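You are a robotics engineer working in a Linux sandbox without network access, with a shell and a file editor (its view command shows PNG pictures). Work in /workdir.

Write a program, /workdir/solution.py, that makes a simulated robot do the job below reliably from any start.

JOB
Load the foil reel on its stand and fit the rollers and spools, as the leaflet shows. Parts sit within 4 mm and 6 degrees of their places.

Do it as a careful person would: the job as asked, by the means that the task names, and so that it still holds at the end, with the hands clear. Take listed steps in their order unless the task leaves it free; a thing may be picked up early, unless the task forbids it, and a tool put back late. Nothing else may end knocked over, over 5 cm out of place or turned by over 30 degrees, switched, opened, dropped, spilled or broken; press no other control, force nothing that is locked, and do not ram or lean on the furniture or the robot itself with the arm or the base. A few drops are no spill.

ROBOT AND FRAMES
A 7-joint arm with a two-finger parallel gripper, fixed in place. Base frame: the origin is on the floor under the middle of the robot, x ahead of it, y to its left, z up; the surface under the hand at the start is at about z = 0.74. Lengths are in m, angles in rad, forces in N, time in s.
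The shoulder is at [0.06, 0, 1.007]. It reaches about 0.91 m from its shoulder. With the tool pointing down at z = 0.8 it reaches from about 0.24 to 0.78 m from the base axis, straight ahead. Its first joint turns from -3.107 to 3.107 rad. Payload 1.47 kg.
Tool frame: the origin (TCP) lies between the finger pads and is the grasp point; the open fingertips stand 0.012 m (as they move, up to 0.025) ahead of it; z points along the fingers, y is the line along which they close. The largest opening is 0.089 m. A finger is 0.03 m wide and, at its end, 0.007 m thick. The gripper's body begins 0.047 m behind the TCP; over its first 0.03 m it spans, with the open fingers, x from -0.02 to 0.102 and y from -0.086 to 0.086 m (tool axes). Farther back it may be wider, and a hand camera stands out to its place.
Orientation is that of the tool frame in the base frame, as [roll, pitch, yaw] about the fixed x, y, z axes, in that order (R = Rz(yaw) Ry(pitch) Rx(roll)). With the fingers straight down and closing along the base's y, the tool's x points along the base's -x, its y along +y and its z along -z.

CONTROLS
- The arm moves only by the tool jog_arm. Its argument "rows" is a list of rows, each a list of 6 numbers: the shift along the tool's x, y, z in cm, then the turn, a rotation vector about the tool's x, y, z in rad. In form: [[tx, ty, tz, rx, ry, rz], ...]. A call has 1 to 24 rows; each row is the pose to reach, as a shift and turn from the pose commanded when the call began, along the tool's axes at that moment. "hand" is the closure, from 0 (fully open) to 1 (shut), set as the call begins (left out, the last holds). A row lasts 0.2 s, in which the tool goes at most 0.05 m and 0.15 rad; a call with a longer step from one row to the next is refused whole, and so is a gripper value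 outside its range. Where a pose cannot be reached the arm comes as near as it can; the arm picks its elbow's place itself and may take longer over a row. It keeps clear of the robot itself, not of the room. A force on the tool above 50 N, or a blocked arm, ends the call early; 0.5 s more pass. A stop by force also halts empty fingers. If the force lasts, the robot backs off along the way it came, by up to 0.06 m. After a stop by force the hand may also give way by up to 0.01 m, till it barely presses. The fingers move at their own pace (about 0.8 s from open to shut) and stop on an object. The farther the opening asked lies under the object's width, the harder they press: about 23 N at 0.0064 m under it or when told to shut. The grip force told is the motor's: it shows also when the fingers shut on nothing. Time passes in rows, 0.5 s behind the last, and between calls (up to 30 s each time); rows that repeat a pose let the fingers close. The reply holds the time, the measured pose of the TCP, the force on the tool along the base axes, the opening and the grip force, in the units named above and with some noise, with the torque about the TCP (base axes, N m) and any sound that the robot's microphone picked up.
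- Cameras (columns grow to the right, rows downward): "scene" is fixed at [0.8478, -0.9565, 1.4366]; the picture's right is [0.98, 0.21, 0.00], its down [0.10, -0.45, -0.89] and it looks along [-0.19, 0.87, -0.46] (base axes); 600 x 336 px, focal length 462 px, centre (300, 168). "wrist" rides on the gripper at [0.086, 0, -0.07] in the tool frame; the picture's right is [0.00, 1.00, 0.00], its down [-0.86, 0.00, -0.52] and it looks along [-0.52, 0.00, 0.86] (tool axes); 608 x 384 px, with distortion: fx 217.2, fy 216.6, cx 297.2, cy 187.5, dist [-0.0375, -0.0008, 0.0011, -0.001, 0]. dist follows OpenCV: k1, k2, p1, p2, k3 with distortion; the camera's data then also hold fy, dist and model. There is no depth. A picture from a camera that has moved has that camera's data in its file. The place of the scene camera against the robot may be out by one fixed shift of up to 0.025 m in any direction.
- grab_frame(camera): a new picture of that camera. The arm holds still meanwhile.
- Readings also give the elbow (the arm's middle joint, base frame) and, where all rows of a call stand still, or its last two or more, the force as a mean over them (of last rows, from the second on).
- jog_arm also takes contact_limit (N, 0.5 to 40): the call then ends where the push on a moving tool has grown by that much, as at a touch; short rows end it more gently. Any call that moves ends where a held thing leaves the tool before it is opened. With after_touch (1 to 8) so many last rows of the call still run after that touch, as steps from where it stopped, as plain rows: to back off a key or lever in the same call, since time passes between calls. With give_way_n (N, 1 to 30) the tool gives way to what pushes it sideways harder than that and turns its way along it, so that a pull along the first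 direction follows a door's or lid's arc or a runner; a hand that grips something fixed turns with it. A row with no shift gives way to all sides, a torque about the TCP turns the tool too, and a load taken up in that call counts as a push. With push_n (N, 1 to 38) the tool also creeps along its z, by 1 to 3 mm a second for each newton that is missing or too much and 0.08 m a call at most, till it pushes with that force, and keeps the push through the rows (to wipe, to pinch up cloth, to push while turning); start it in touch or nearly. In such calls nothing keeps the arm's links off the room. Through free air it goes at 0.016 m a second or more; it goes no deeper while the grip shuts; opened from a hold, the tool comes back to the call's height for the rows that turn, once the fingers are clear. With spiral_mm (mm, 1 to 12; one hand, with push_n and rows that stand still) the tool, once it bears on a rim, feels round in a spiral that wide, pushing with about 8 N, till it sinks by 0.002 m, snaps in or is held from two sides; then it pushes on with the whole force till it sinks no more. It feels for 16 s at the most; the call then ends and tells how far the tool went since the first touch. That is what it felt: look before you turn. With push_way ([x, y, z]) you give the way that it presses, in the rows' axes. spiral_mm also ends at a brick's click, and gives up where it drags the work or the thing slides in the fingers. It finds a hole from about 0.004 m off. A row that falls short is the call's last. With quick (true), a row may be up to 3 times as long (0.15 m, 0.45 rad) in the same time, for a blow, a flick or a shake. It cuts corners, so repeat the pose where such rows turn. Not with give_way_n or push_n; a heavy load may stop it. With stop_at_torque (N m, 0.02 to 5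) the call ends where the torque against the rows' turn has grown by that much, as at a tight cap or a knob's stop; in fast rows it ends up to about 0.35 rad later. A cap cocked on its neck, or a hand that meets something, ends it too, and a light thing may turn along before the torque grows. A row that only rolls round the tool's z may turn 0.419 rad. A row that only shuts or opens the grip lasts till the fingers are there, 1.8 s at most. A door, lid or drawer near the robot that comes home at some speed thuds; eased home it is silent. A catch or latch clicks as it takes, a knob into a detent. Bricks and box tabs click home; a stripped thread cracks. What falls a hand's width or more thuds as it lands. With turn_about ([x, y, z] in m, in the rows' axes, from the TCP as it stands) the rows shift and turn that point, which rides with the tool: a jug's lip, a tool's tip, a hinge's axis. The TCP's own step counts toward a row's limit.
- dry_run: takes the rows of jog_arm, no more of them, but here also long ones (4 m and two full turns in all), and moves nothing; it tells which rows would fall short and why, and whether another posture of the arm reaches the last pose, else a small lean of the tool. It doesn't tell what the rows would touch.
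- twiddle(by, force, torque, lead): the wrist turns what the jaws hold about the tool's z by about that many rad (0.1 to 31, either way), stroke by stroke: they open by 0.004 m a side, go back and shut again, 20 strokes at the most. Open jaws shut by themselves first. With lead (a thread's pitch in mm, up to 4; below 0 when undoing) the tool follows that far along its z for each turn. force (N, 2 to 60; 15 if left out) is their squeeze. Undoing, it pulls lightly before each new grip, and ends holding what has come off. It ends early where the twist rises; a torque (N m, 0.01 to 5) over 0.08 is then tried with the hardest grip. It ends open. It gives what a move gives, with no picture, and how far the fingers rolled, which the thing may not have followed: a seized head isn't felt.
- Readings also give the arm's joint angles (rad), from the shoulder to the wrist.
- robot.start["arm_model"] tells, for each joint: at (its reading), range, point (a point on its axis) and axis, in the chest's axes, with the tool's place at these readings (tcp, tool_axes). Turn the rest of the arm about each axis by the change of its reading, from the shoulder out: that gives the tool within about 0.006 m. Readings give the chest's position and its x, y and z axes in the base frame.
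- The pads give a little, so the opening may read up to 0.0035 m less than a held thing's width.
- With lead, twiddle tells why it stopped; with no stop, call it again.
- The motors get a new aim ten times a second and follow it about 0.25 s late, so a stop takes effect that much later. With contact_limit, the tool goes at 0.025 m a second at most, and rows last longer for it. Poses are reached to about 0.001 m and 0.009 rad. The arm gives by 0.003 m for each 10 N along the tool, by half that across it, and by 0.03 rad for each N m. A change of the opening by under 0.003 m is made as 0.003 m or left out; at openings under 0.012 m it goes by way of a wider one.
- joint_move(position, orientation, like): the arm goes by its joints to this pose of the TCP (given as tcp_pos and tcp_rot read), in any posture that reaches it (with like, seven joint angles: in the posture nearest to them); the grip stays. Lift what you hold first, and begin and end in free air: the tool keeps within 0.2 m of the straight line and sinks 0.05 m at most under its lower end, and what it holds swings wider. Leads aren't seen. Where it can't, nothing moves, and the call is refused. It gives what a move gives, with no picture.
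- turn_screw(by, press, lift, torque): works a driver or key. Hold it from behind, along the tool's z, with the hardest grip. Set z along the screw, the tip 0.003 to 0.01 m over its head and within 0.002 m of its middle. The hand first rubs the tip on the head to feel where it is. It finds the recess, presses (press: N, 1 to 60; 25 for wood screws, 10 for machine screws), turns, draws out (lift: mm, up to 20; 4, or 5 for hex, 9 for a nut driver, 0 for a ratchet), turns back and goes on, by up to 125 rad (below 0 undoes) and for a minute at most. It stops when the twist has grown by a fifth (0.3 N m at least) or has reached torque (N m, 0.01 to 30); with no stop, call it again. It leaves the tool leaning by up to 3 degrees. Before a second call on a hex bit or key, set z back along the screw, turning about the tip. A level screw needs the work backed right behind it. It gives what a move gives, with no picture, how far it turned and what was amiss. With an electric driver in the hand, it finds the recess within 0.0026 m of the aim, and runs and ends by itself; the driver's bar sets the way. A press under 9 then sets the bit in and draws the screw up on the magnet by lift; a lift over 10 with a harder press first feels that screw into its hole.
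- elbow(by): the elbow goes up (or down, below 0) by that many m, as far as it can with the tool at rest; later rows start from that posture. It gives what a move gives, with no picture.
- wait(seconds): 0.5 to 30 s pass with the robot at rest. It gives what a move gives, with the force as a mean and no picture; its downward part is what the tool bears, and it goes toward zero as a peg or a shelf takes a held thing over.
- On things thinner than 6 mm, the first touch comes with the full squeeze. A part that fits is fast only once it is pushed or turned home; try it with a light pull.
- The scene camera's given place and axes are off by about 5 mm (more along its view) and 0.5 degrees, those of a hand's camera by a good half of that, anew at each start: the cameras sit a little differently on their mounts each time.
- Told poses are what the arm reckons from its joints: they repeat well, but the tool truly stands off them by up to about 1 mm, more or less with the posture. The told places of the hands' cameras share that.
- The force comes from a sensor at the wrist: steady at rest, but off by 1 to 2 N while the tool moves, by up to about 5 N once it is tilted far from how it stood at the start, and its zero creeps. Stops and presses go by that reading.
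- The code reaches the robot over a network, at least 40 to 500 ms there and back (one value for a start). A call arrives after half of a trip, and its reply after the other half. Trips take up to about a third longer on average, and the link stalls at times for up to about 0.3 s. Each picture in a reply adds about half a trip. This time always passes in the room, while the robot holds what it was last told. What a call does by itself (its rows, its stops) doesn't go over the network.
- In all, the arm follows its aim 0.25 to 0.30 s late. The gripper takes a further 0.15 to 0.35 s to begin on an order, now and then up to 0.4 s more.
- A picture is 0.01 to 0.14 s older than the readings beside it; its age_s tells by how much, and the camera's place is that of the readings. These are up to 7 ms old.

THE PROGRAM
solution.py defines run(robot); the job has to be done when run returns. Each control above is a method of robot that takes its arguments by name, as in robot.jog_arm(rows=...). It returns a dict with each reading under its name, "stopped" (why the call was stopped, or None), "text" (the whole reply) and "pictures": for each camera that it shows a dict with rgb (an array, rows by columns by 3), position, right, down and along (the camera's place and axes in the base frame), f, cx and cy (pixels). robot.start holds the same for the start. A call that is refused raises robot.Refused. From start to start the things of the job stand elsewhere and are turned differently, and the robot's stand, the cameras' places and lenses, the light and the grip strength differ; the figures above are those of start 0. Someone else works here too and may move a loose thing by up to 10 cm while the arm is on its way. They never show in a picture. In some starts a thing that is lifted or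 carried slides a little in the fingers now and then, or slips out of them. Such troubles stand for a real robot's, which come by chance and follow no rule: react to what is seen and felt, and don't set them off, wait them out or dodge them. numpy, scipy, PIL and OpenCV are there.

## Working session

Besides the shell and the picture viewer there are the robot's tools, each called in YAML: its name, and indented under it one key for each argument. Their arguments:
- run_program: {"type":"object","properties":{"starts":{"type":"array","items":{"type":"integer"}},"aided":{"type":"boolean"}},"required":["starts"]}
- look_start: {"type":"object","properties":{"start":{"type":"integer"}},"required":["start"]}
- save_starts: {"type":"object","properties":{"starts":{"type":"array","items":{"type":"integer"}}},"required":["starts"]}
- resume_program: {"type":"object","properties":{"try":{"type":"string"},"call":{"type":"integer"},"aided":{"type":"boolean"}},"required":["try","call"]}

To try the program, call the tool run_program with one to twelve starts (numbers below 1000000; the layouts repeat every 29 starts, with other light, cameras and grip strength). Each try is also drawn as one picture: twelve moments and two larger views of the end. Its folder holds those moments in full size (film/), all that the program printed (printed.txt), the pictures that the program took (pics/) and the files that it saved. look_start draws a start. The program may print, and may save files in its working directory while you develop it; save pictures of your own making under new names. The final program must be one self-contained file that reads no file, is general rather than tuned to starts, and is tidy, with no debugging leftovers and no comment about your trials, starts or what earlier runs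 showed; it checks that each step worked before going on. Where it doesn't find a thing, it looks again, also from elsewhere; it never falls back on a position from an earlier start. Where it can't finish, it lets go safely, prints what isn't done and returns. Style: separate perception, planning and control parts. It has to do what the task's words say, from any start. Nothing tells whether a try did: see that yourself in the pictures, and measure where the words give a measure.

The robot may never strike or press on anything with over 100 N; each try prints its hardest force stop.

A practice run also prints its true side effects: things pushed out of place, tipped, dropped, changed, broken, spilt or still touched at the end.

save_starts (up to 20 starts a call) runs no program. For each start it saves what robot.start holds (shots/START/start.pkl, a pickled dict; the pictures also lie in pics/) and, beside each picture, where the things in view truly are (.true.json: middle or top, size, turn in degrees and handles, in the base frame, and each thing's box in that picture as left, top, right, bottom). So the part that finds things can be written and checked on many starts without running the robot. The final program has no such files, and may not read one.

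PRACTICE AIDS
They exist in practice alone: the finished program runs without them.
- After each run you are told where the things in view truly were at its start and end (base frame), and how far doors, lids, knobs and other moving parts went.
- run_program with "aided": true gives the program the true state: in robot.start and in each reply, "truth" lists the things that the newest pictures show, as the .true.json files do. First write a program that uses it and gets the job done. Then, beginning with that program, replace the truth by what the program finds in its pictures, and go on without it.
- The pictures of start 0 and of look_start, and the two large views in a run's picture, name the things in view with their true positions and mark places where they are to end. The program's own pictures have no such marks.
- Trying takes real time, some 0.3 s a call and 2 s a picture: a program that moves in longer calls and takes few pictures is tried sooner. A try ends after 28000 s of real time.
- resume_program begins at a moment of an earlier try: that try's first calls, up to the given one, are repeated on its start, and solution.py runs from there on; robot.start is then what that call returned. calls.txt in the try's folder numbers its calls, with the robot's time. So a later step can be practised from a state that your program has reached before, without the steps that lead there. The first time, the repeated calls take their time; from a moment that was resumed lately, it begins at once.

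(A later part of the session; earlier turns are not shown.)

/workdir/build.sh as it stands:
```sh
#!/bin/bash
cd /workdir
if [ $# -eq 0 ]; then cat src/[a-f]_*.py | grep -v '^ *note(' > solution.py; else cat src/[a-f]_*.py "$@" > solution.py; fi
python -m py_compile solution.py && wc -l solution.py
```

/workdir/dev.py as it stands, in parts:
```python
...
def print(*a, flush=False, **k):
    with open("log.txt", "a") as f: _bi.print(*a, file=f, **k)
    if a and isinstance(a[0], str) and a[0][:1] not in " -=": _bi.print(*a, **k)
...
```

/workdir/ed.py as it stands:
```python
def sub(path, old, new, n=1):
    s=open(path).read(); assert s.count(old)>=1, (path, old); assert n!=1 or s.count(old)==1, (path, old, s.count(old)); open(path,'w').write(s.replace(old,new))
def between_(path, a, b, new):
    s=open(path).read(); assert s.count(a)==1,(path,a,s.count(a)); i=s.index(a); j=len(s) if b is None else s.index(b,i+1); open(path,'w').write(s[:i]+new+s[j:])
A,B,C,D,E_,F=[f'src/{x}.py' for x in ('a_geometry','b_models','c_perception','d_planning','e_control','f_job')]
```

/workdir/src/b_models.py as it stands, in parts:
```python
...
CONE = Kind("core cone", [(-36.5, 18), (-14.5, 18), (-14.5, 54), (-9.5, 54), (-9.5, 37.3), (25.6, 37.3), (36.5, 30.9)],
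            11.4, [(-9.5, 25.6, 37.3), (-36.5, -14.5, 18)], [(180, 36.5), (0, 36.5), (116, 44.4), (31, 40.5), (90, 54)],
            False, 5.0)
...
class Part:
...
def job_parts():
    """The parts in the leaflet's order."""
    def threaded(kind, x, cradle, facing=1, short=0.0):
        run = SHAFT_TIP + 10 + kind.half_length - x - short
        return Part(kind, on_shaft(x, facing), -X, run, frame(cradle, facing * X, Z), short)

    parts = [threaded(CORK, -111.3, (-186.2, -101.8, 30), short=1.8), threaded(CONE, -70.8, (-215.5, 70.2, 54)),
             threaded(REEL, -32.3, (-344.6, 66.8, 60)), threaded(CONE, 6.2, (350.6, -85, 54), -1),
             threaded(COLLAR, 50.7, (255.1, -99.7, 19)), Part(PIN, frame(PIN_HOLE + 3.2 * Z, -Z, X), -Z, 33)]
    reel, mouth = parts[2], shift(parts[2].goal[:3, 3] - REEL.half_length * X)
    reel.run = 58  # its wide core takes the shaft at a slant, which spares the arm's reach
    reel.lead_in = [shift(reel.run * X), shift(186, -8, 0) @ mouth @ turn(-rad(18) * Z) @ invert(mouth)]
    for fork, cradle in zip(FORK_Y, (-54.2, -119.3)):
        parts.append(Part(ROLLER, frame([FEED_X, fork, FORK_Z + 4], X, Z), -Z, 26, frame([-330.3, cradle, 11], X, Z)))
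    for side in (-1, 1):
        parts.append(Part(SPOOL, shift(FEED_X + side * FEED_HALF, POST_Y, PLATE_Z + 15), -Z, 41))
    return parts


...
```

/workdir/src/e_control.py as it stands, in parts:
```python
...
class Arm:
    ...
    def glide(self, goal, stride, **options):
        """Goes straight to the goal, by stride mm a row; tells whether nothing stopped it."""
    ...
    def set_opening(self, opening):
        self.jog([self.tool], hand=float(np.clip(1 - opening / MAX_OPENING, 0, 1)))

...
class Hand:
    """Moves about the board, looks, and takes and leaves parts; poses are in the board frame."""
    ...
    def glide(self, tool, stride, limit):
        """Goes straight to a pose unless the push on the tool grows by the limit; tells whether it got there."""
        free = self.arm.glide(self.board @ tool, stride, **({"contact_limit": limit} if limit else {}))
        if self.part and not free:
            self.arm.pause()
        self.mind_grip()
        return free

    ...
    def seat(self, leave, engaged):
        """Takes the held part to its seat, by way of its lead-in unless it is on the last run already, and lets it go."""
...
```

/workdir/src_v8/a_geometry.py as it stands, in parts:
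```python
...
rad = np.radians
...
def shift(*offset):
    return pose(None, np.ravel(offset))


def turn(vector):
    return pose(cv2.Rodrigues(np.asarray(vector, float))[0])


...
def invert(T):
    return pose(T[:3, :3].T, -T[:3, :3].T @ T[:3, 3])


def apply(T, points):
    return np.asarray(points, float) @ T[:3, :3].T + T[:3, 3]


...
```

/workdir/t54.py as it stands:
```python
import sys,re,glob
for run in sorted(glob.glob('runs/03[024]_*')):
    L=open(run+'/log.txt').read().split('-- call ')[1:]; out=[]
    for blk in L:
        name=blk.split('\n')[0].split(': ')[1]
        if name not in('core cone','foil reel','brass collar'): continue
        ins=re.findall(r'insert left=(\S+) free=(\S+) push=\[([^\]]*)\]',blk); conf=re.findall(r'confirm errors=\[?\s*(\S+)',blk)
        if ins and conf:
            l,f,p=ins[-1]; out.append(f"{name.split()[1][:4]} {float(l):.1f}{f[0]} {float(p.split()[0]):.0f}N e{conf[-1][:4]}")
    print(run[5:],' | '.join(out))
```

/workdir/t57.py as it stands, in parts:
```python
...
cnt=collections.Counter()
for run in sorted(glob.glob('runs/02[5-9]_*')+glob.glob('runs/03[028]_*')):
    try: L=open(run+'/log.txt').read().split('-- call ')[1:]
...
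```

```bash
cd /workdir && grep -B3 -A3 "STOP" runs/039_start198/log.txt | cut -c1-130; python - <<'EOF'
import re,glob
for run in ['025_start152','025_start162','029_start189','032_start209','032_start214','038_start222','038_start224','038_start228','034_start194','030_start201']:
    L=open(f'runs/{run}/log.txt').read().split('-- call ')[1:]
    blk=[b for b in L if 'core cone' in b.split('\n')[0] and 'insert' in b][-1]
    print(run, re.findall(r'== core cone.*?(G.*?) take',blk), re.findall(r'leave z(\[.*?\])',blk), [x for x in re.findall(r'held d=(\[.*?\])',blk)], re.findall(r'F=(\d\d\.\d)',blk))
EOF
```

```text
  exp usual 20 True [ 0.32 -0.29  3.68] [ 2.13 -8.07  4.88] EVENT 
    opening 50.0 -> 49.9 F=0.1
    opening 0.0 -> 35.2 F=20.6
    STOP stopped in row 7: the force on the tool passed its limit at 50 N (the  [-2.2, 0.9, 0.6]
    opening 50.0 -> 50.4 F=0.2
    opening 0.0 -> 35.7 F=20.9
  exp usual 21 True [-1.5  -0.13 -1.02] [ 3.05 -3.03 -0.2 ]  
025_start152 ['G1.2 w36.0 [-32.5    0.    17.76  -1.     0.     0.  ]'] ['[-0.  0. -1.]'] ['[-0.35  0.52 -0.35  0.    0.2   0.15]'] ['28.2']
025_start162 ['G1.2 w36.0 [-32.5    0.    17.76  -1.     0.     0.  ]'] ['[-0.  0. -1.]'] ['[-0.03  0.13 -0.08  0.   -0.01  0.  ]'] ['20.7']
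029_start189 ['G1.2 w36.0 [-32.5    0.    17.76  -1.     0.     0.  ]'] ['[-0.  0. -1.]'] ['[ 0.21 -0.41  0.26  0.    0.05  0.02]'] ['22.1']
032_start209 ['G1.2 w36.0 [32.5   0.   17.76  1.    0.    0.  ]'] ['[-0.  0. -1.]'] [] ['22.8']
032_start214 ['G1.2 w36.0 [-32.5    0.    17.76  -1.     0.     0.  ]'] ['[-0.  0. -1.]'] [] ['24.7']
038_start222 ['G1.2 w36.0 [-32.5    0.    17.76  -1.     0.     0.  ]'] ['[-0.  0. -1.]'] [] ['25.1']
038_start224 ['G1.2 w36.0 [-32.5    0.    17.76  -1.     0.     0.  ]'] ['[-0.    0.34 -0.94]'] ['[-0.12  0.41  0.16  0.    0.63  0.36]'] ['21.9']
038_start228 ['G1.2 w36.0 [-32.5    0.    17.76  -1.     0.     0.  ]'] ['[-0.  0. -1.]'] ['[-0.58  0.19 -0.81  0.   -0.05 -0.05]'] ['23.7']
034_start194 ['G1.2 w36.0 [-32.5    0.    17.76  -1.     0.     0.  ]'] ['[-0.  0. -1.]'] ['[ 0.23 -0.17  1.84  0.    2.75 -0.1 ]', '[-0.01  0.35 -0.03 -0.01  0.08 -0.15]'] ['26.7']
030_start201 ['G1.2 w36.0 [-32.5    0.    17.76  -1.     0.     0.  ]'] ['[-0.  0. -1.]'] ['[-0.09 -0.05  0.08 -0.    0.36  0.29]'] ['28.4']
```

```bash
cd /workdir && cat > exp1.py <<'EOF'


_ins = Hand.insert
def _insx(self, home):
    r = _ins(self, home)
    part = self.part
    if part is not self.scene.parts[3]: return r
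    R = np.random.default_rng(1); axis = shift(part.seat[:3, 3]); grip = shift(apply(part.seat, [0, 0, -30]))
    conds = {"nospin": home, "usual": home, "lean15": grip @ turn(rad(15) * Y) @ invert(grip) @ shift(1 * X) @ home @ shift(0, 0, 4)}
    for name in ("lean15", "nospin", "usual"):
        h = conds[name]; events = 0
        for k in range(30):
            spin = axis @ turn(rad(R.uniform(-12, 12)) * X * (name == "usual")) @ invert(axis); c = shift(0, *R.normal(0, 0.3, 2))
            self.arm.set_opening(50); self.arm.glide(self.board @ shift(0.5 * X) @ spin @ h, 2); self.arm.set_opening(0)
            f0 = self.arm.glide(self.board @ shift(12 * X) @ c @ spin @ h, 2); o = self.arm.opening
            free = self.arm.glide(self.board @ shift(-4 * X) @ c @ spin @ h, 0.6, contact_limit=12)
            d = (self.tool - spin @ h)[:3, 3]; f = self.arm.force @ self.board[:3, :3]
            bad = not free or not f0 or abs(d[2]) > 2
            print("  exp", name, k, f0, free, d, f, round(o, 1), round(self.arm.opening, 1), "EVENT" if bad else "", (self.arm.reading["stopped"] or "")[:60])
            self.arm.glide(self.board @ shift(0.3 * X) @ spin @ h, 2)
            events += bad
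        print("cond", name, events)
    raise _Abort
Hand.insert = _insx
EOF
./build.sh dev.py exp1.py
```

```text
2473 solution.py
```

resume_program:
  try: "030_start198"
  call: 128

```text
start 198: the program ran to its end; ended at 1675 s after 575 calls; force stops 1, the hardest at 50 N; side effects: reel cone is still touched; picture: runs/040_start198/film.png
truly, at the start (base frame, m): cork brake disc middle [0.376, 0.328, 0.782], turned 45.0 degrees; core cone middle [0.477, 0.47, 0.806], turned 99.0 degrees; core cone middle [0.767, -0.039, 0.806], turned 171.0 degrees; narrow foil reel middle [0.384, 0.56, 0.812], turned 45.0 degrees; brass collar middle [0.689, 0.018, 0.771], turned 45.0 degrees; lock pin middle [0.676, 0.137, 0.761], turned -165.0 degrees; guide roller middle [0.308, 0.464, 0.763], turned -135.0 degrees; edge spool middle [0.93, -0.048, 0.752], turned -129.0 degrees; guide roller middle [0.262, 0.418, 0.763], turned -135.0 degrees; edge spool middle [0.776, 0.25, 0.767], turned 11.0 degrees; reel stand middle [0.573, 0.29, 0.816], turned -45.0 degrees
truly, at the end (base frame, m): core cone middle [0.644, 0.318, 0.847], turned 44.0 degrees; narrow foil reel middle [0.617, 0.347, 0.845], turned -110.0 degrees; brass collar middle [0.692, 0.022, 0.771], turned 45.0 degrees; lock pin middle [0.679, 0.141, 0.761], turned -165.0 degrees; guide roller middle [0.31, 0.467, 0.763], turned -135.0 degrees; edge spool middle [0.93, -0.048, 0.752], turned -129.0 degrees; guide roller middle [0.264, 0.421, 0.763], turned -135.0 degrees; edge spool middle [0.779, 0.254, 0.767], turned 11.0 degrees; reel stand middle [0.571, 0.293, 0.816], turned -46.0 degrees; reel parts board middle [0.582, 0.273, 0.759], turned -45.0 degrees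; reel stand leaflet middle [0.926, 0.389, 0.873], turned -42.0 degrees
cond lean15 22
cond nospin 30
cond usual 28
DEV ABORT
```

```bash
cd /workdir && grep "  exp\|STOP" runs/040_start198/log.txt | awk 'NR<=30 || NR%12==0' | cut -c1-150
```

```text
  exp lean15 0 True True [ 4.28 -1.    0.71] [ 4.32 -4.03  1.4 ] 35.7 36.1  
  exp lean15 1 True True [ 1.24 -0.22 -1.39] [ 2.49 -5.72 -2.71] 36.1 36.1  
  exp lean15 2 True True [ 6.68 -0.43  2.91] [  5.03 -11.95   8.09] 36.1 36.3 EVENT 
    STOP stopped in row 12: the force on the tool changed by as much as was ask [-0.1, -1.2, -2.0]
  exp lean15 3 True False [ 1.31  0.99 -5.59] [ 0.78 -0.92 -2.  ] 36.1 36.1 EVENT stopped in row 12: the force on the tool changed by as much 
  exp lean15 4 True True [ 5.91 -0.36  1.81] [ 3.75 -7.01 10.29] 36.3 36.1  
    STOP stopped in row 9: the force on the tool changed by as much as was aske [1.7, 0.3, -0.5]
  exp lean15 5 True False [ 0.04  1.27 -6.19] [ 0.99  1.42 -0.5 ] 36.1 36.1 EVENT stopped in row 9: the force on the tool changed by as much a
  exp lean15 6 True True [ 7.18 -0.64  4.01] [ 4.31 -3.76 11.  ] 36.1 36.1 EVENT 
    STOP stopped in row 11: the force on the tool changed by as much as was ask [1.3, 0.3, -0.3]
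  exp lean15 7 True False [-0.1   1.13 -6.99] [ 0.71  1.13 -0.3 ] 36.1 36.1 EVENT stopped in row 11: the force on the tool changed by as much 
    STOP stopped in row 24: the force on the tool changed by as much as was ask [0.1, -0.2, 0.4]
  exp lean15 8 True False [ 8.24 -1.28  5.71] [ 0.21 -0.07  0.4 ] 36.3 36.3 EVENT stopped in row 24: the force on the tool changed by as much 
    STOP stopped in row 13: the force on the tool changed by as much as was ask [1.9, -0.1, -0.2]
  exp lean15 9 True False [-0.31  1.62 -5.59] [ 1.41  1.28 -0.2 ] 35.7 35.7 EVENT stopped in row 13: the force on the tool changed by as much 
  exp lean15 10 True True [ 7.46 -0.79  4.61] [ 7.91  0.85 10.51] 35.7 36.1 EVENT 
    STOP stopped in row 12: the force on the tool changed by as much as was ask [1.8, 0.6, 0.0]
  exp lean15 11 True False [ 1.38  1.9  -3.39] [0.85 1.7  0.  ] 36.3 36.3 EVENT stopped in row 12: the force on the tool changed by as much 
  exp lean15 12 True True [5.48 0.2  4.11] [4.37 5.65 7.41] 36.1 36.3 EVENT 
    STOP stopped in row 1: the force on the tool passed its limit at 50 N (the  [2.1, 2.7, 2.0]
    STOP stopped in row 11: the force on the tool changed by as much as was ask [5.1, 1.9, -2.1]
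  exp lean15 13 True False [ 4.14  1.13 -6.69] [ 2.26  4.96 -2.09] 35.7 35.7 EVENT stopped in row 11: the force on the tool changed by as much 
  exp lean15 14 True True [ 6.89 -0.5   4.41] [ 4.38 -2.84 11.  ] 35.7 36.1 EVENT 
  exp lean15 15 True True [ 0.46  0.7  -3.49] [ -0.79  12.25 -14.58] 35.7 35.7 EVENT 
  exp lean15 16 True True [-0.03  0.06 -1.89] [10.54 -2.32  5.3 ] 35.7 36.3  
  exp lean15 17 True True [ 2.87  0.14 -2.59] [ 5.59 -0.05 -8.1 ] 36.1 36.3 EVENT 
  exp lean15 18 True True [ 7.32 -0.65  5.61] [  4.39 -10.76  13.29] 36.3 36.3 EVENT 
  exp lean15 19 True True [-1.3   0.06 -3.69] [ -1.56  11.05 -14.59] 35.7 35.7 EVENT 
    STOP stopped in row 19: the force on the tool changed by as much as was ask [-2.0, -3.0, 0.6]
  exp lean15 20 True False [ 5.56 -0.71 -2.79] [ 0.71 -3.54  0.6 ] 34.0 36.1 EVENT stopped in row 19: the force on the tool changed by as much 
  exp lean15 26 True True [-1.87  0.62 -2.19] [ 2.48 -1.47 -4.8 ] 35.7 35.7 EVENT 
    STOP stopped in row 12: the force on the tool changed by as much as was ask [-2.1, -1.5, -5.7]
  exp nospin 10 True False [ 4.99  0.97 -7.55] [-0.21  1.63 -3.  ] 35.2 35.2 EVENT stopped in row 13: the force on the tool changed by as much 
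  exp nospin 16 True False [ 4.29  0.26 -4.75] [ 0.49  2.05 -2.  ] 35.2 35.2 EVENT stopped in row 19: the force on the tool changed by as much 
    STOP stopped in row 22: the force on the tool changed by as much as was ask [-2.6, -2.2, 4.8]
  exp nospin 29 True False [ 7.53 -1.31  6.95] [-0.42 -4.25  3.19] 34.7 34.7 EVENT stopped in row 24: the force on the tool changed by as much 
  exp usual 6 True False [ 3.79  0.68 -9.47] [ 2.11  4.96 -1.59] 35.2 35.2 EVENT stopped in row 13: the force on the tool changed by as much 
  exp usual 12 True True [ 6.62 -1.85  2.89] [  1.93 -16.35  10.48] 35.7 35.2 EVENT 
    STOP stopped in row 22: the force on the tool changed by as much as was ask [-2.5, -2.8, -1.3]
    STOP stopped in row 14: the force on the tool changed by as much as was ask [2.3, 0.8, -1.2]
```

```bash
cd /workdir && python - <<'EOF'
from ed import *
sub(B,'''threaded(CONE, 6.2, (350.6, -85, 54), -1),''','''threaded(CONE, 6.2, (350.6, -85, 54), -1, short=1.2),''')
EOF
./build.sh dev.py; rm -rf runs/039_* runs/040_*/v*.pkl; grep -n "short" src/*.py | cut -c1-170
```

```text
2449 solution.py
src/b_models.py:137:    A part whose seat leaves the fingers little room is let go short of it, for the next one to press home.
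src/b_models.py:140:    def __init__(self, kind, seat, way, run, cradle=None, short=0.0):
src/b_models.py:141:        self.kind, self.seat, self.way, self.run, self.short = kind, seat, way, run, short
src/b_models.py:142:        self.goal = shift(-short * way) @ seat
src/b_models.py:172:        return np.hypot(before, beside) < 3.2 + self.short and lean < 5.5 and (self.kind is not COLLAR or before < 1.4)
src/b_models.py:187:    def threaded(kind, x, cradle, facing=1, short=0.0):
src/b_models.py:188:        run = SHAFT_TIP + 10 + kind.half_length - x - short
src/b_models.py:189:        return Part(kind, on_shaft(x, facing), -X, run, frame(cradle, facing * X, Z), short)
src/b_models.py:191:    parts = [threaded(CORK, -111.3, (-186.2, -101.8, 30), short=1.8), threaded(CONE, -70.8, (-215.5, 70.2, 54)),
src/b_models.py:192:             threaded(REEL, -32.3, (-344.6, 66.8, 60)), threaded(CONE, 6.2, (350.6, -85, 54), -1, short=1.2),
src/d_planning.py:433:        """The short straight move that best frees the part from what it lies on or under."""
src/e_control.py:187:        def short_of(distance):
src/e_control.py:203:        self.glide(short_of(stand_off - 4), 3, 6)
src/e_control.py:204:        if not (self.glide(short_of(12), 3, 6) and self.glide(short_of(0), 1.5, 5)):
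src/e_control.py:205:            if np.linalg.norm((self.tool - short_of(0))[:3, 3]) > 2:
src/e_control.py:210:        return short_of(0)
src/e_control.py:306:        way, pressed = part.way, part.threaded and not part.short
src/e_control.py:307:        beyond = 4 if pressed else 0 if part.short else 1
```

run_program:
  starts: [229,230,231,232,233,234,235,236,237,238,239,240]

```text
start 229: the program ran to its end; ended at 1013 s after 424 calls; force stops 0; side effects: none; picture: runs/041_start229/film.png
truly, at the start (base frame, m): cork brake disc middle [0.27, 0.293, 0.782], turned 45.0 degrees; core cone middle [0.371, 0.435, 0.806], turned 99.0 degrees; core cone middle [0.661, -0.075, 0.806], turned 171.0 degrees; narrow foil reel middle [0.278, 0.525, 0.812], turned 45.0 degrees; brass collar middle [0.583, -0.018, 0.771], turned 45.0 degrees; lock pin middle [0.798, -0.04, 0.761], turned -85.0 degrees; guide roller middle [0.202, 0.428, 0.763], turned -135.0 degrees; edge spool middle [0.651, 0.107, 0.767], turned 117.0 degrees; guide roller middle [0.156, 0.382, 0.763], turned -135.0 degrees; edge spool middle [0.767, -0.083, 0.767], turned -1.0 degrees; reel stand middle [0.467, 0.255, 0.816], turned -45.0 degrees; reel parts board middle [0.474, 0.233, 0.759], turned -45.0 degrees
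truly, at the end (base frame, m): cork brake disc middle [0.452, 0.369, 0.846], turned 45.0 degrees; core cone middle [0.48, 0.34, 0.846], turned 19.0 degrees; core cone middle [0.535, 0.286, 0.846], turned -133.0 degrees; narrow foil reel middle [0.508, 0.313, 0.845], turned 36.0 degrees; brass collar middle [0.566, 0.254, 0.847], turned 45.0 degrees; lock pin middle [0.576, 0.245, 0.857], turned -122.0 degrees; guide roller middle [0.444, 0.248, 0.792], turned 45.0 degrees; edge spool middle [0.426, 0.147, 0.779], turned -155.0 degrees; guide roller middle [0.414, 0.216, 0.792], turned -135.0 degrees; edge spool middle [0.343, 0.23, 0.779], turned 79.0 degrees; reel stand middle [0.467, 0.255, 0.816], turned -45.0 degrees; reel parts board middle [0.474, 0.234, 0.759], turned -45.0 degrees; reel stand leaflet middle [0.853, 0.247, 0.873], turned -45.0 degrees
All parts are in their places.

start 230: the program ran to its end; ended at 918 s after 372 calls; force stops 0; side effects: none; picture: runs/041_start230/film.png
truly, at the start (base frame, m): cork brake disc middle [0.235, 0.328, 0.782], turned 45.0 degrees; core cone middle [0.336, 0.47, 0.806], turned 101.0 degrees; core cone middle [0.626, -0.039, 0.806], turned 169.0 degrees; narrow foil reel middle [0.242, 0.56, 0.812], turned 45.0 degrees; brass collar middle [0.548, 0.018, 0.771], turned 45.0 degrees; lock pin middle [0.698, -0.125, 0.747], turned -55.0 degrees; guide roller middle [0.167, 0.464, 0.763], turned -135.0 degrees; edge spool middle [0.521, 0.111, 0.767], turned -155.0 degrees; guide roller middle [0.121, 0.418, 0.763], turned -135.0 degrees; edge spool middle [0.634, 0.071, 0.767], turned 145.0 degrees; reel parts board middle [0.438, 0.269, 0.759], turned -45.0 degrees; reel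 stand middle [0.431, 0.29, 0.816], turned -45.0 degrees
truly, at the end (base frame, m): cork brake disc middle [0.416, 0.404, 0.846], turned 45.0 degrees; core cone middle [0.445, 0.375, 0.846], turned -10.0 degrees; core cone middle [0.499, 0.321, 0.846], turned 17.0 degrees; narrow foil reel middle [0.472, 0.348, 0.845], turned -83.0 degrees; brass collar middle [0.531, 0.289, 0.847], turned 45.0 degrees; lock pin middle [0.54, 0.28, 0.857], turned -1.0 degrees; guide roller middle [0.409, 0.284, 0.792], turned 45.0 degrees; edge spool middle [0.39, 0.183, 0.779], turned 168.0 degrees; guide roller middle [0.377, 0.253, 0.792], turned -135.0 degrees; edge spool middle [0.307, 0.265, 0.779], turned -45.0 degrees; reel stand middle [0.431, 0.29, 0.816], turned -45.0 degrees; reel parts board middle [0.438, 0.269, 0.759], turned -45.0 degrees; reel stand leaflet middle [0.835, 0.359, 0.873], turned -59.0 degrees
All parts are in their places.

start 231: the program ran to its end; ended at 1042 s after 428 calls; force stops 0; side effects: none; picture: runs/041_start231/film.png
truly, at the start (base frame, m): cork brake disc middle [0.306, 0.399, 0.782], turned 45.0 degrees; core cone middle [0.406, 0.541, 0.806], turned 100.0 degrees; core cone middle [0.697, 0.032, 0.806], turned 170.0 degrees; narrow foil reel middle [0.313, 0.631, 0.812], turned 45.0 degrees; brass collar middle [0.619, 0.088, 0.771], turned 45.0 degrees; lock pin middle [0.889, 0.085, 0.754], turned -173.0 degrees; guide roller middle [0.237, 0.534, 0.763], turned -135.0 degrees; edge spool middle [0.812, 0.243, 0.767], turned -10.0 degrees; guide roller middle [0.191, 0.488, 0.763], turned -135.0 degrees; edge spool middle [0.744, 0.174, 0.767], turned 130.0 degrees
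truly, at the end (base frame, m): cork brake disc middle [0.487, 0.474, 0.846], turned 45.0 degrees; core cone middle [0.516, 0.446, 0.846], turned 43.0 degrees; core cone middle [0.57, 0.391, 0.846], turned -134.0 degrees; narrow foil reel middle [0.543, 0.419, 0.845], turned 45.0 degrees; brass collar middle [0.602, 0.36, 0.847], turned 45.0 degrees; lock pin middle [0.611, 0.351, 0.857], turned -131.0 degrees; guide roller middle [0.48, 0.354, 0.792], turned 45.0 degrees; edge spool middle [0.461, 0.253, 0.779], turned -104.0 degrees; guide roller middle [0.447, 0.324, 0.792], turned -135.0 degrees; edge spool middle [0.378, 0.336, 0.779], turned 31.0 degrees; reel stand middle [0.502, 0.361, 0.816], turned -45.0 degrees; reel parts board middle [0.509, 0.339, 0.759], turned -45.0 degrees; reel stand leaflet middle [0.857, 0.463, 0.873], turned -45.0 degrees
All parts are in their places.

start 232: the program ran to its end; ended at 866 s after 377 calls; force stops 0; side effects: none; picture: runs/041_start232/film.png
truly, at the start (base frame, m): cork brake disc middle [0.376, 0.257, 0.782], turned 45.0 degrees; core cone middle [0.477, 0.4, 0.806], turned 100.0 degrees; core cone middle [0.767, -0.11, 0.806], turned 170.0 degrees; narrow foil reel middle [0.384, 0.49, 0.812], turned 45.0 degrees; brass collar middle [0.689, -0.053, 0.771], turned 45.0 degrees; lock pin middle [0.773, 0.085, 0.761], turned -154.0 degrees; guide roller middle [0.308, 0.393, 0.763], turned -135.0 degrees; edge spool middle [0.834, -0.145, 0.767], turned -116.0 degrees; guide roller middle [0.262, 0.347, 0.763], turned -135.0 degrees; edge spool middle [0.844, -0.052, 0.767], turned 24.0 degrees; reel stand middle [0.573, 0.219, 0.816], turned -45.0 degrees; reel parts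 board middle [0.58, 0.198, 0.759], turned -45.0 degrees
truly, at the end (base frame, m): cork brake disc middle [0.558, 0.333, 0.846], turned 45.0 degrees; core cone middle [0.586, 0.304, 0.846], turned 31.0 degrees; core cone middle [0.641, 0.25, 0.847], turned 45.0 degrees; narrow foil reel middle [0.614, 0.277, 0.846], turned -72.0 degrees; brass collar middle [0.672, 0.218, 0.847], turned 45.0 degrees; lock pin middle [0.682, 0.209, 0.857], turned 172.0 degrees; guide roller middle [0.551, 0.213, 0.792], turned 45.0 degrees; edge spool middle [0.532, 0.112, 0.779], turned 114.0 degrees; guide roller middle [0.519, 0.182, 0.792], turned -135.0 degrees; edge spool middle [0.449, 0.194, 0.779], turned -55.0 degrees; reel stand middle [0.573, 0.219, 0.816], turned -45.0 degrees; reel parts board middle [0.58, 0.198, 0.759], turned -45.0 degrees; reel stand leaflet middle [0.96, 0.309, 0.873], turned -41.0 degrees
All parts are in their places.

start 233: the program ran to its end; ended at 1103 s after 490 calls; force stops 0; side effects: none; picture: runs/041_start233/film.png
truly, at the start (base frame, m): cork brake disc middle [0.341, 0.434, 0.782], turned 45.0 degrees; core cone middle [0.442, 0.576, 0.806], turned 100.0 degrees; core cone middle [0.732, 0.067, 0.806], turned 170.0 degrees; narrow foil reel middle [0.348, 0.666, 0.812], turned 45.0 degrees; brass collar middle [0.654, 0.124, 0.771], turned 45.0 degrees; lock pin middle [0.678, 0.248, 0.761], turned -162.0 degrees; guide roller middle [0.273, 0.57, 0.763], turned -135.0 degrees; edge spool middle [0.865, 0.226, 0.767], turned -77.0 degrees; guide roller middle [0.227, 0.524, 0.763], turned -135.0 degrees; edge spool middle [0.711, 0.309, 0.767], turned -20.0 degrees; reel stand middle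 [0.537, 0.396, 0.816], turned -45.0 degrees; reel parts board middle [0.544, 0.375, 0.759], turned -45.0 degrees
truly, at the end (base frame, m): cork brake disc middle [0.523, 0.51, 0.846], turned 45.0 degrees; core cone middle [0.551, 0.481, 0.846], turned 45.0 degrees; core cone middle [0.606, 0.426, 0.847], turned -135.0 degrees; narrow foil reel middle [0.579, 0.454, 0.846], turned 43.0 degrees; brass collar middle [0.637, 0.395, 0.847], turned 45.0 degrees; lock pin middle [0.647, 0.386, 0.857], turned -179.0 degrees; guide roller middle [0.515, 0.39, 0.792], turned -135.0 degrees; edge spool middle [0.497, 0.288, 0.779], turned -60.0 degrees; guide roller middle [0.484, 0.358, 0.792], turned -135.0 degrees; edge spool middle [0.413, 0.371, 0.779], turned 80.0 degrees; reel stand middle [0.537, 0.396, 0.816], turned -45.0 degrees; reel parts board middle [0.544, 0.375, 0.759], turned -45.0 degrees; reel stand leaflet middle [0.903, 0.521, 0.873], turned -25.0 degrees
core cone: it slipped out of the fingers.
guide roller: it slipped out of the fingers.
edge spool: it slipped out of the fingers.
All parts are in their places.

start 234: the program ran to its end; ended at 894 s after 407 calls; force stops 0; side effects: none; picture: runs/041_start234/film.png
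truly, at the start (base frame, m): cork brake disc middle [0.341, 0.222, 0.782], turned 45.0 degrees; core cone middle [0.442, 0.364, 0.806], turned 99.0 degrees; core cone middle [0.732, -0.145, 0.806], turned 171.0 degrees; narrow foil reel middle [0.348, 0.454, 0.812], turned 45.0 degrees; brass collar middle [0.654, -0.088, 0.771], turned 45.0 degrees; lock pin middle [0.662, -0.021, 0.761], turned 155.0 degrees; guide roller middle [0.273, 0.358, 0.763], turned -135.0 degrees; edge spool middle [0.817, -0.086, 0.767], turned 166.0 degrees; guide roller middle [0.227, 0.312, 0.763], turned -135.0 degrees; edge spool middle [0.884, -0.02, 0.767], turned 81.0 degrees; reel stand middle [0.537, 0.184, 0.816], turned -45.0 degrees
truly, at the end (base frame, m): cork brake disc middle [0.522, 0.298, 0.847], turned 45.0 degrees; core cone middle [0.551, 0.269, 0.846], turned -55.0 degrees; core cone middle [0.606, 0.215, 0.846], turned -28.0 degrees; narrow foil reel middle [0.578, 0.242, 0.845], turned 26.0 degrees; brass collar middle [0.637, 0.183, 0.847], turned 45.0 degrees; lock pin middle [0.646, 0.174, 0.857], turned -156.0 degrees; guide roller middle [0.516, 0.177, 0.792], turned 45.0 degrees; edge spool middle [0.414, 0.159, 0.779], turned 108.0 degrees; guide roller middle [0.483, 0.146, 0.792], turned -135.0 degrees; edge spool middle [0.497, 0.076, 0.779], turned -30.0 degrees; reel stand middle [0.537, 0.184, 0.816], turned -45.0 degrees; reel parts board middle [0.544, 0.163, 0.759], turned -45.0 degrees; reel stand leaflet middle [0.898, 0.29, 0.873], turned -52.0 degrees
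guide roller: it slipped out of the fingers.
All parts are in their places.

start 235: the program ran to its end; ended at 958 s after 429 calls; force stops 0; side effects: none; picture: runs/041_start235/film.png
truly, at the start (base frame, m): cork brake disc middle [0.2, 0.364, 0.782], turned 45.0 degrees; core cone middle [0.3, 0.506, 0.806], turned 101.0 degrees; core cone middle [0.591, -0.004, 0.806], turned 169.0 degrees; narrow foil reel middle [0.207, 0.596, 0.812], turned 45.0 degrees; brass collar middle [0.513, 0.053, 0.771], turned 45.0 degrees; lock pin middle [0.754, 0.091, 0.761], turned -100.0 degrees; guide roller middle [0.131, 0.499, 0.763], turned -135.0 degrees; edge spool middle [0.515, 0.163, 0.767], turned -133.0 degrees; guide roller middle [0.085, 0.453, 0.763], turned -135.0 degrees; edge spool middle [0.482, 0.095, 0.767], turned -136.0 degrees
truly, at the end (base frame, m): cork brake disc middle [0.381, 0.439, 0.847], turned 45.0 degrees; core cone middle [0.41, 0.411, 0.846], turned -131.0 degrees; core cone middle [0.464, 0.356, 0.847], turned -135.0 degrees; narrow foil reel middle [0.437, 0.383, 0.845], turned -96.0 degrees; brass collar middle [0.496, 0.324, 0.847], turned 45.0 degrees; lock pin middle [0.505, 0.315, 0.857], turned -133.0 degrees; guide roller middle [0.373, 0.32, 0.792], turned 45.0 degrees; edge spool middle [0.272, 0.3, 0.779], turned -52.0 degrees; guide roller middle [0.342, 0.288, 0.792], turned -135.0 degrees; edge spool middle [0.355, 0.217, 0.779], turned -43.0 degrees; reel stand middle [0.396, 0.325, 0.816], turned -45.0 degrees; reel parts board middle [0.403, 0.304, 0.759], turned -45.0 degrees; reel stand leaflet middle [0.772, 0.356, 0.873], turned -42.0 degrees
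guide roller: it slipped out of the fingers.
edge spool: it slipped out of the fingers.
All parts are in their places.

start 236: the program ran to its end; ended at 1001 s after 454 calls; force stops 0; side effects: none; picture: runs/041_start236/film.png
truly, at the start (base frame, m): cork brake disc middle [0.306, 0.257, 0.782], turned 45.0 degrees; core cone middle [0.406, 0.4, 0.806], turned 100.0 degrees; core cone middle [0.697, -0.11, 0.806], turned 170.0 degrees; narrow foil reel middle [0.313, 0.49, 0.812], turned 45.0 degrees; brass collar middle [0.619, -0.053, 0.771], turned 45.0 degrees; lock pin middle [0.767, 0.013, 0.761], turned -64.0 degrees; guide roller middle [0.237, 0.393, 0.763], turned -135.0 degrees; edge spool middle [0.827, -0.165, 0.752], turned -129.0 degrees; guide roller middle [0.191, 0.347, 0.763], turned -135.0 degrees; edge spool middle [0.789, -0.079, 0.767], turned 86.0 degrees; reel stand middle [0.502, 0.219, 0.816], turned -45.0 degrees; reel parts board middle [0.509, 0.198, 0.759], turned -45.0 degrees
truly, at the end (base frame, m): cork brake disc middle [0.487, 0.333, 0.846], turned 45.0 degrees; core cone middle [0.516, 0.305, 0.846], turned -72.0 degrees; core cone middle [0.571, 0.25, 0.847], turned -135.0 degrees; narrow foil reel middle [0.543, 0.277, 0.846], turned -50.0 degrees; brass collar middle [0.602, 0.218, 0.847], turned 45.0 degrees; lock pin middle [0.611, 0.209, 0.857], turned -144.0 degrees; guide roller middle [0.48, 0.213, 0.792], turned 45.0 degrees; edge spool middle [0.461, 0.112, 0.779], turned 128.0 degrees; guide roller middle [0.448, 0.182, 0.792], turned -135.0 degrees; edge spool middle [0.379, 0.195, 0.779], turned 18.0 degrees; reel stand middle [0.502, 0.219, 0.816], turned -45.0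 degrees; reel parts board middle [0.509, 0.198, 0.759], turned -45.0 degrees; reel stand leaflet middle [0.871, 0.306, 0.873], turned -45.0 degrees
core cone: it slipped out of the fingers.
edge spool: it is not where it was.
All parts are in their places.

start 237: the program ran to its end; ended at 902 s after 412 calls; force stops 0; side effects: none; picture: runs/041_start237/film.png
truly, at the start (base frame, m): cork brake disc middle [0.341, 0.434, 0.782], turned 45.0 degrees; core cone middle [0.442, 0.576, 0.806], turned 101.0 degrees; core cone middle [0.732, 0.067, 0.806], turned 169.0 degrees; narrow foil reel middle [0.348, 0.666, 0.812], turned 45.0 degrees; brass collar middle [0.654, 0.124, 0.771], turned 45.0 degrees; lock pin middle [0.766, 0.01, 0.761], turned 4.0 degrees; guide roller middle [0.273, 0.57, 0.763], turned -135.0 degrees; edge spool middle [0.722, 0.214, 0.767], turned 53.0 degrees; guide roller middle [0.227, 0.524, 0.763], turned -135.0 degrees; edge spool middle [0.885, 0.188, 0.767], turned -166.0 degrees
truly, at the end (base frame, m): cork brake disc middle [0.522, 0.51, 0.847], turned 45.0 degrees; core cone middle [0.551, 0.482, 0.847], turned 45.0 degrees; core cone middle [0.605, 0.427, 0.847], turned -135.0 degrees; narrow foil reel middle [0.578, 0.454, 0.846], turned -128.0 degrees; brass collar middle [0.637, 0.396, 0.847], turned 45.0 degrees; lock pin middle [0.646, 0.387, 0.857], turned -153.0 degrees; guide roller middle [0.515, 0.391, 0.792], turned 45.0 degrees; edge spool middle [0.414, 0.371, 0.779], turned 17.0 degrees; guide roller middle [0.483, 0.359, 0.792], turned -135.0 degrees; edge spool middle [0.496, 0.289, 0.779], turned -134.0 degrees; reel stand middle [0.537, 0.396, 0.816], turned -45.0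 degrees; reel parts board middle [0.544, 0.375, 0.759], turned -45.0 degrees; reel stand leaflet middle [0.873, 0.482, 0.873], turned -49.0 degrees
edge spool: it slipped out of the fingers.
All parts are in their places.

start 238: the program ran to its end; ended at 936 s after 415 calls; force stops 0; side effects: none; picture: runs/041_start238/film.png
truly, at the start (base frame, m): cork brake disc middle [0.306, 0.328, 0.782], turned 45.0 degrees; core cone middle [0.406, 0.47, 0.806], turned 101.0 degrees; core cone middle [0.697, -0.039, 0.806], turned 169.0 degrees; narrow foil reel middle [0.313, 0.56, 0.812], turned 45.0 degrees; brass collar middle [0.619, 0.018, 0.771], turned 45.0 degrees; lock pin middle [0.9, 0.009, 0.747], turned 130.0 degrees; guide roller middle [0.237, 0.464, 0.763], turned -135.0 degrees; edge spool middle [0.747, 0.075, 0.767], turned -35.0 degrees; guide roller middle [0.191, 0.418, 0.763], turned -135.0 degrees; edge spool middle [0.876, 0.114, 0.767], turned 155.0 degrees; reel stand middle [0.502, 0.29, 0.816], turned -45.0 degrees; reel parts board middle [0.509, 0.269, 0.759], turned -45.0 degrees
truly, at the end (base frame, m): cork brake disc middle [0.487, 0.404, 0.846], turned 45.0 degrees; core cone middle [0.516, 0.375, 0.846], turned -3.0 degrees; core cone middle [0.57, 0.321, 0.846], turned 10.0 degrees; narrow foil reel middle [0.543, 0.348, 0.845], turned -32.0 degrees; brass collar middle [0.602, 0.289, 0.847], turned 45.0 degrees; lock pin middle [0.611, 0.28, 0.857], turned 58.0 degrees; guide roller middle [0.48, 0.284, 0.792], turned 45.0 degrees; edge spool middle [0.378, 0.265, 0.779], turned -106.0 degrees; guide roller middle [0.447, 0.252, 0.792], turned 45.0 degrees; edge spool middle [0.461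, 0.183, 0.779], turned 39.0 degrees; reel stand middle [0.502, 0.29, 0.816], turned -45.0 degrees; reel parts board middle [0.509, 0.269, 0.759], turned -45.0 degrees; reel stand leaflet middle [0.845, 0.392, 0.873], turned -47.0 degrees
All parts are in their places.

start 239: the program ran to its end; ended at 978 s after 390 calls; force stops 0; side effects: none; picture: runs/041_start239/film.png
truly, at the start (base frame, m): cork brake disc middle [0.341, 0.364, 0.782], turned 45.0 degrees; core cone middle [0.442, 0.506, 0.806], turned 100.0 degrees; core cone middle [0.732, -0.004, 0.806], turned 170.0 degrees; narrow foil reel middle [0.348, 0.596, 0.812], turned 45.0 degrees; brass collar middle [0.654, 0.053, 0.771], turned 45.0 degrees; lock pin middle [0.691, 0.221, 0.761], turned 138.0 degrees; guide roller middle [0.273, 0.499, 0.763], turned -135.0 degrees; edge spool middle [0.777, 0.101, 0.767], turned 102.0 degrees; guide roller middle [0.227, 0.453, 0.763], turned -135.0 degrees; edge spool middle [0.853, 0.184, 0.767], turned -51.0 degrees; reel stand middle [0.537, 0.325, 0.816], turned -45.0 degrees; reel parts board middle [0.544, 0.304, 0.759], turned -45.0 degrees
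truly, at the end (base frame, m): cork brake disc middle [0.522, 0.441, 0.846], turned 44.0 degrees; core cone middle [0.551, 0.412, 0.846], turned -4.0 degrees; core cone middle [0.606, 0.358, 0.846], turned -85.0 degrees; narrow foil reel middle [0.578, 0.385, 0.845], turned 37.0 degrees; brass collar middle [0.637, 0.327, 0.847], turned 45.0 degrees; lock pin middle [0.647, 0.317, 0.857], turned 176.0 degrees; guide roller middle [0.516, 0.321, 0.792], turned 45.0 degrees; edge spool middle [0.414, 0.301, 0.779], turned 168.0 degrees; guide roller middle [0.484, 0.289, 0.792], turned -135.0 degrees; edge spool middle [0.497, 0.219, 0.779], turned -156.0 degrees; reel stand middle [0.538, 0.327, 0.816], turned -45.0 degrees; reel parts board middle [0.544, 0.304, 0.759], turned -45.0 degrees; reel stand leaflet middle [0.934, 0.398, 0.873], turned -55.0 degrees
stand followed [-0.59  1.56  0.   -0.    0.    0.33]
All parts are in their places.

start 240: the program ran to its end; ended at 841 s after 391 calls; force stops 0; side effects: none; picture: runs/041_start240/film.png
truly, at the start (base frame, m): cork brake disc middle [0.341, 0.364, 0.782], turned 45.0 degrees; core cone middle [0.442, 0.506, 0.806], turned 101.0 degrees; core cone middle [0.732, -0.004, 0.806], turned 169.0 degrees; narrow foil reel middle [0.348, 0.596, 0.812], turned 45.0 degrees; brass collar middle [0.654, 0.053, 0.771], turned 45.0 degrees; lock pin middle [0.723, 0.168, 0.761], turned -54.0 degrees; guide roller middle [0.273, 0.499, 0.763], turned -135.0 degrees; edge spool middle [0.848, 0.005, 0.767], turned -31.0 degrees; guide roller middle [0.227, 0.453, 0.763], turned -135.0 degrees; edge spool middle [0.636, 0.131, 0.767], turned -30.0 degrees; reel stand middle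 [0.537, 0.325, 0.816], turned -45.0 degrees; reel parts board middle [0.544, 0.304, 0.759], turned -45.0 degrees
truly, at the end (base frame, m): cork brake disc middle [0.522, 0.439, 0.847], turned 45.0 degrees; core cone middle [0.551, 0.411, 0.846], turned -4.0 degrees; core cone middle [0.606, 0.356, 0.846], turned -85.0 degrees; narrow foil reel middle [0.578, 0.383, 0.845], turned 36.0 degrees; brass collar middle [0.637, 0.325, 0.847], turned 45.0 degrees; lock pin middle [0.646, 0.315, 0.857], turned -17.0 degrees; guide roller middle [0.515, 0.319, 0.792], turned 45.0 degrees; edge spool middle [0.414, 0.301, 0.779], turned -121.0 degrees; guide roller middle [0.483, 0.288, 0.792], turned -135.0 degrees; edge spool middle [0.496, 0.218, 0.779], turned 20.0 degrees; reel stand middle [0.537, 0.325, 0.816], turned -45.0 degrees; reel parts board middle [0.544, 0.304, 0.759], turned -45.0 degrees; reel stand leaflet middle [0.896, 0.432, 0.873], turned -39.0 degrees
lock pin: it is not where it was.
All parts are in their places.
```

```bash
cd /workdir && sed -i "s#glob.glob('runs/02\[5-9\]_\*')+glob.glob('runs/03\[028\]_\*')#glob.glob(sys.argv[1])#" t57.py && python t57.py 'runs/041_*' | cut -c1-220; sed -i "s#'runs/03\[024\]_\*'#sys.argv[1]#" t54.py; python t54.py 'runs/041_*'; awk '/stand followed/{exit} {print}' runs/041_start239/log.txt | grep -v "register\|check\|trace\|opening\|fit_held\|gripped" | cut -c1-120 | tail -24
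```

```text
Counter({'foil reel': 13, 'brass collar': 13, 'cork brake disc': 12, 'core cone1': 12, 'core cone2': 12})
041_start229 cone 0.7T 7N e0.17 | reel 0.4T 5N e0.4 | cone 0.4T 2N e1.96 | coll 7.4F 0N e7.28 | coll 0.6T 7N e0.24
041_start230 cone 0.7T 6N e0.21 | reel -0.1T 4N e0.99 | cone 0.7T 3N e2.42 | coll 0.4T 6N e0.29
041_start231 cone 0.3T 5N e0.14 | reel 0.1T 4N e5.42 | reel 1.1T 5N e1.03 | cone 0.9T 2N e2.14 | coll 0.5T 6N e0.09
041_start232 cone 0.3T 6N e0.19 | reel 0.3T 5N e0.17 | cone 0.8T 2N e2.43 | coll 0.8T 7N e0.18
041_start233 cone 0.1T 5N e0.21 | reel 0.6T 4N e0.2 | cone -0.5T 2N e1.14 | coll 1.5T 4N e0.65
041_start234 cone 0.2T 6N e0.07 | reel -0.3T 5N e0.09 | cone 1.4T 2N e1.33 | coll 0.5T 7N e0.28
041_start235 cone 0.5T 7N e0.1 | reel 0.1T 5N e1.02 | cone 0.6T 3N e2.52 | coll 1.1T 8N e0.49
041_start236 cone 0.7T 6N e0.13 | reel 0.2T 6N e0.94 | cone -0.1T 2N e2.01 | coll 0.8T 7N e0.62
041_start237 cone 0.3T 6N e0.1 | reel 0.6T 5N e0.18 | cone -0.3T 2N e1.62 | coll -0.6F 2N e0.41
041_start238 cone 0.4T 5N e0.1 | reel 0.3T 5N e0.17 | cone 0.3T 2N e1.56 | coll 0.2T 5N e0.28
041_start239 cone 0.4T 6N e0.22 | reel -1.9F 0N e-0.3 | cone -0.6T 1N e2.12 | coll 0.1T 6N e-0.0
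041_start240 cone 0.6T 7N e0.16 | reel 0.3T 5N e0.27 | cone -0.1T 1N e1.58 | coll 0.3T 6N e0.2
    STOP stopped in row 20: the force on the tool changed by as much as was ask [1.0, -4.8, -3.6]
    insert left=-1.92 free=False push=[0.42 0.57 0.1 ] beside=[0.   0.24 0.41]
  view 21 t=373
    confirm errors=[-0.38  2.16  0.38] seated=True
-- call 132 t=373: core cone
  view 22 t=386
== core cone 0.6s G1.2 w36.0 [-32.5    0.    14.26  -1.     0.     0.  ] take z[ 0. -0. -1.] x[ 1.   -0.02  0.  ] c0.2 l
  view 23 t=396
  view 24 t=417
    held d=[ 0.08 -0.14  0.07  0.    0.02 -0.39] agree=0.57 t=0.07
    insert left=106.24 free=True push=[0.14 0.14 0.1 ] beside=[ 0.   -0.08  0.16]
    insert left=92.09 free=True push=[ 1.06  2.48 -0.3 ] beside=[ 0.    0.2  -0.22]
    insert left=76.75 free=True push=[ 0.21  1.06 -0.1 ] beside=[ 0.    0.54 -0.1 ]
    insert left=33.33 free=True push=[ 1.13  0.28 -1.2 ] beside=[ 0.    0.66 -0.25]
    insert left=8.02 free=True push=[ 2.19  0.21 -0.8 ] beside=[ 0.    0.51 -0.72]
    insert left=-0.61 free=True push=[ 0.78 -0.92 -2.2 ] beside=[ 0.    0.5  -0.31]
  view 25 t=455
    confirm errors=[2.12 0.53 0.22] seated=True
-- call 164 t=455: brass collar
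  view 26 t=463
    swing [ 0.69  0.03  0.    2.15 -0.28  0.68 -1.97] [ 0.53  0.03  0.16  2.15 -0.29  0.68 -1.97] [-0.3  -0.28  0.03 -0.
    swing [ 0.69  0.03  0.    2.15 -0.28  0.68 -1.97] [ 0.53  0.03  0.16  2.15 -0.29  0.68 -1.97] [-0.18 -0.21  0.01 -0.
  view 27 t=472
  view 28 t=477
```

```bash
cd /workdir && cat build.sh && ./build.sh && python3 -m py_compile solution.py && wc -l solution.py && grep -n "note(\|open(\|pickle\|truth\|debug\|TODO\|np.load\|imread\|imwrite\|save" solution.py; ls runs | tail -5
```

```text
#!/bin/bash
cd /workdir
if [ $# -eq 0 ]; then cat src/[a-f]_*.py | grep -v '^ *note(' > solution.py; else cat src/[a-f]_*.py "$@" > solution.py; fi
python -m py_compile solution.py && wc -l solution.py
2345 solution.py
2345 solution.py
041_start236
041_start237
041_start238
041_start239
041_start240
```

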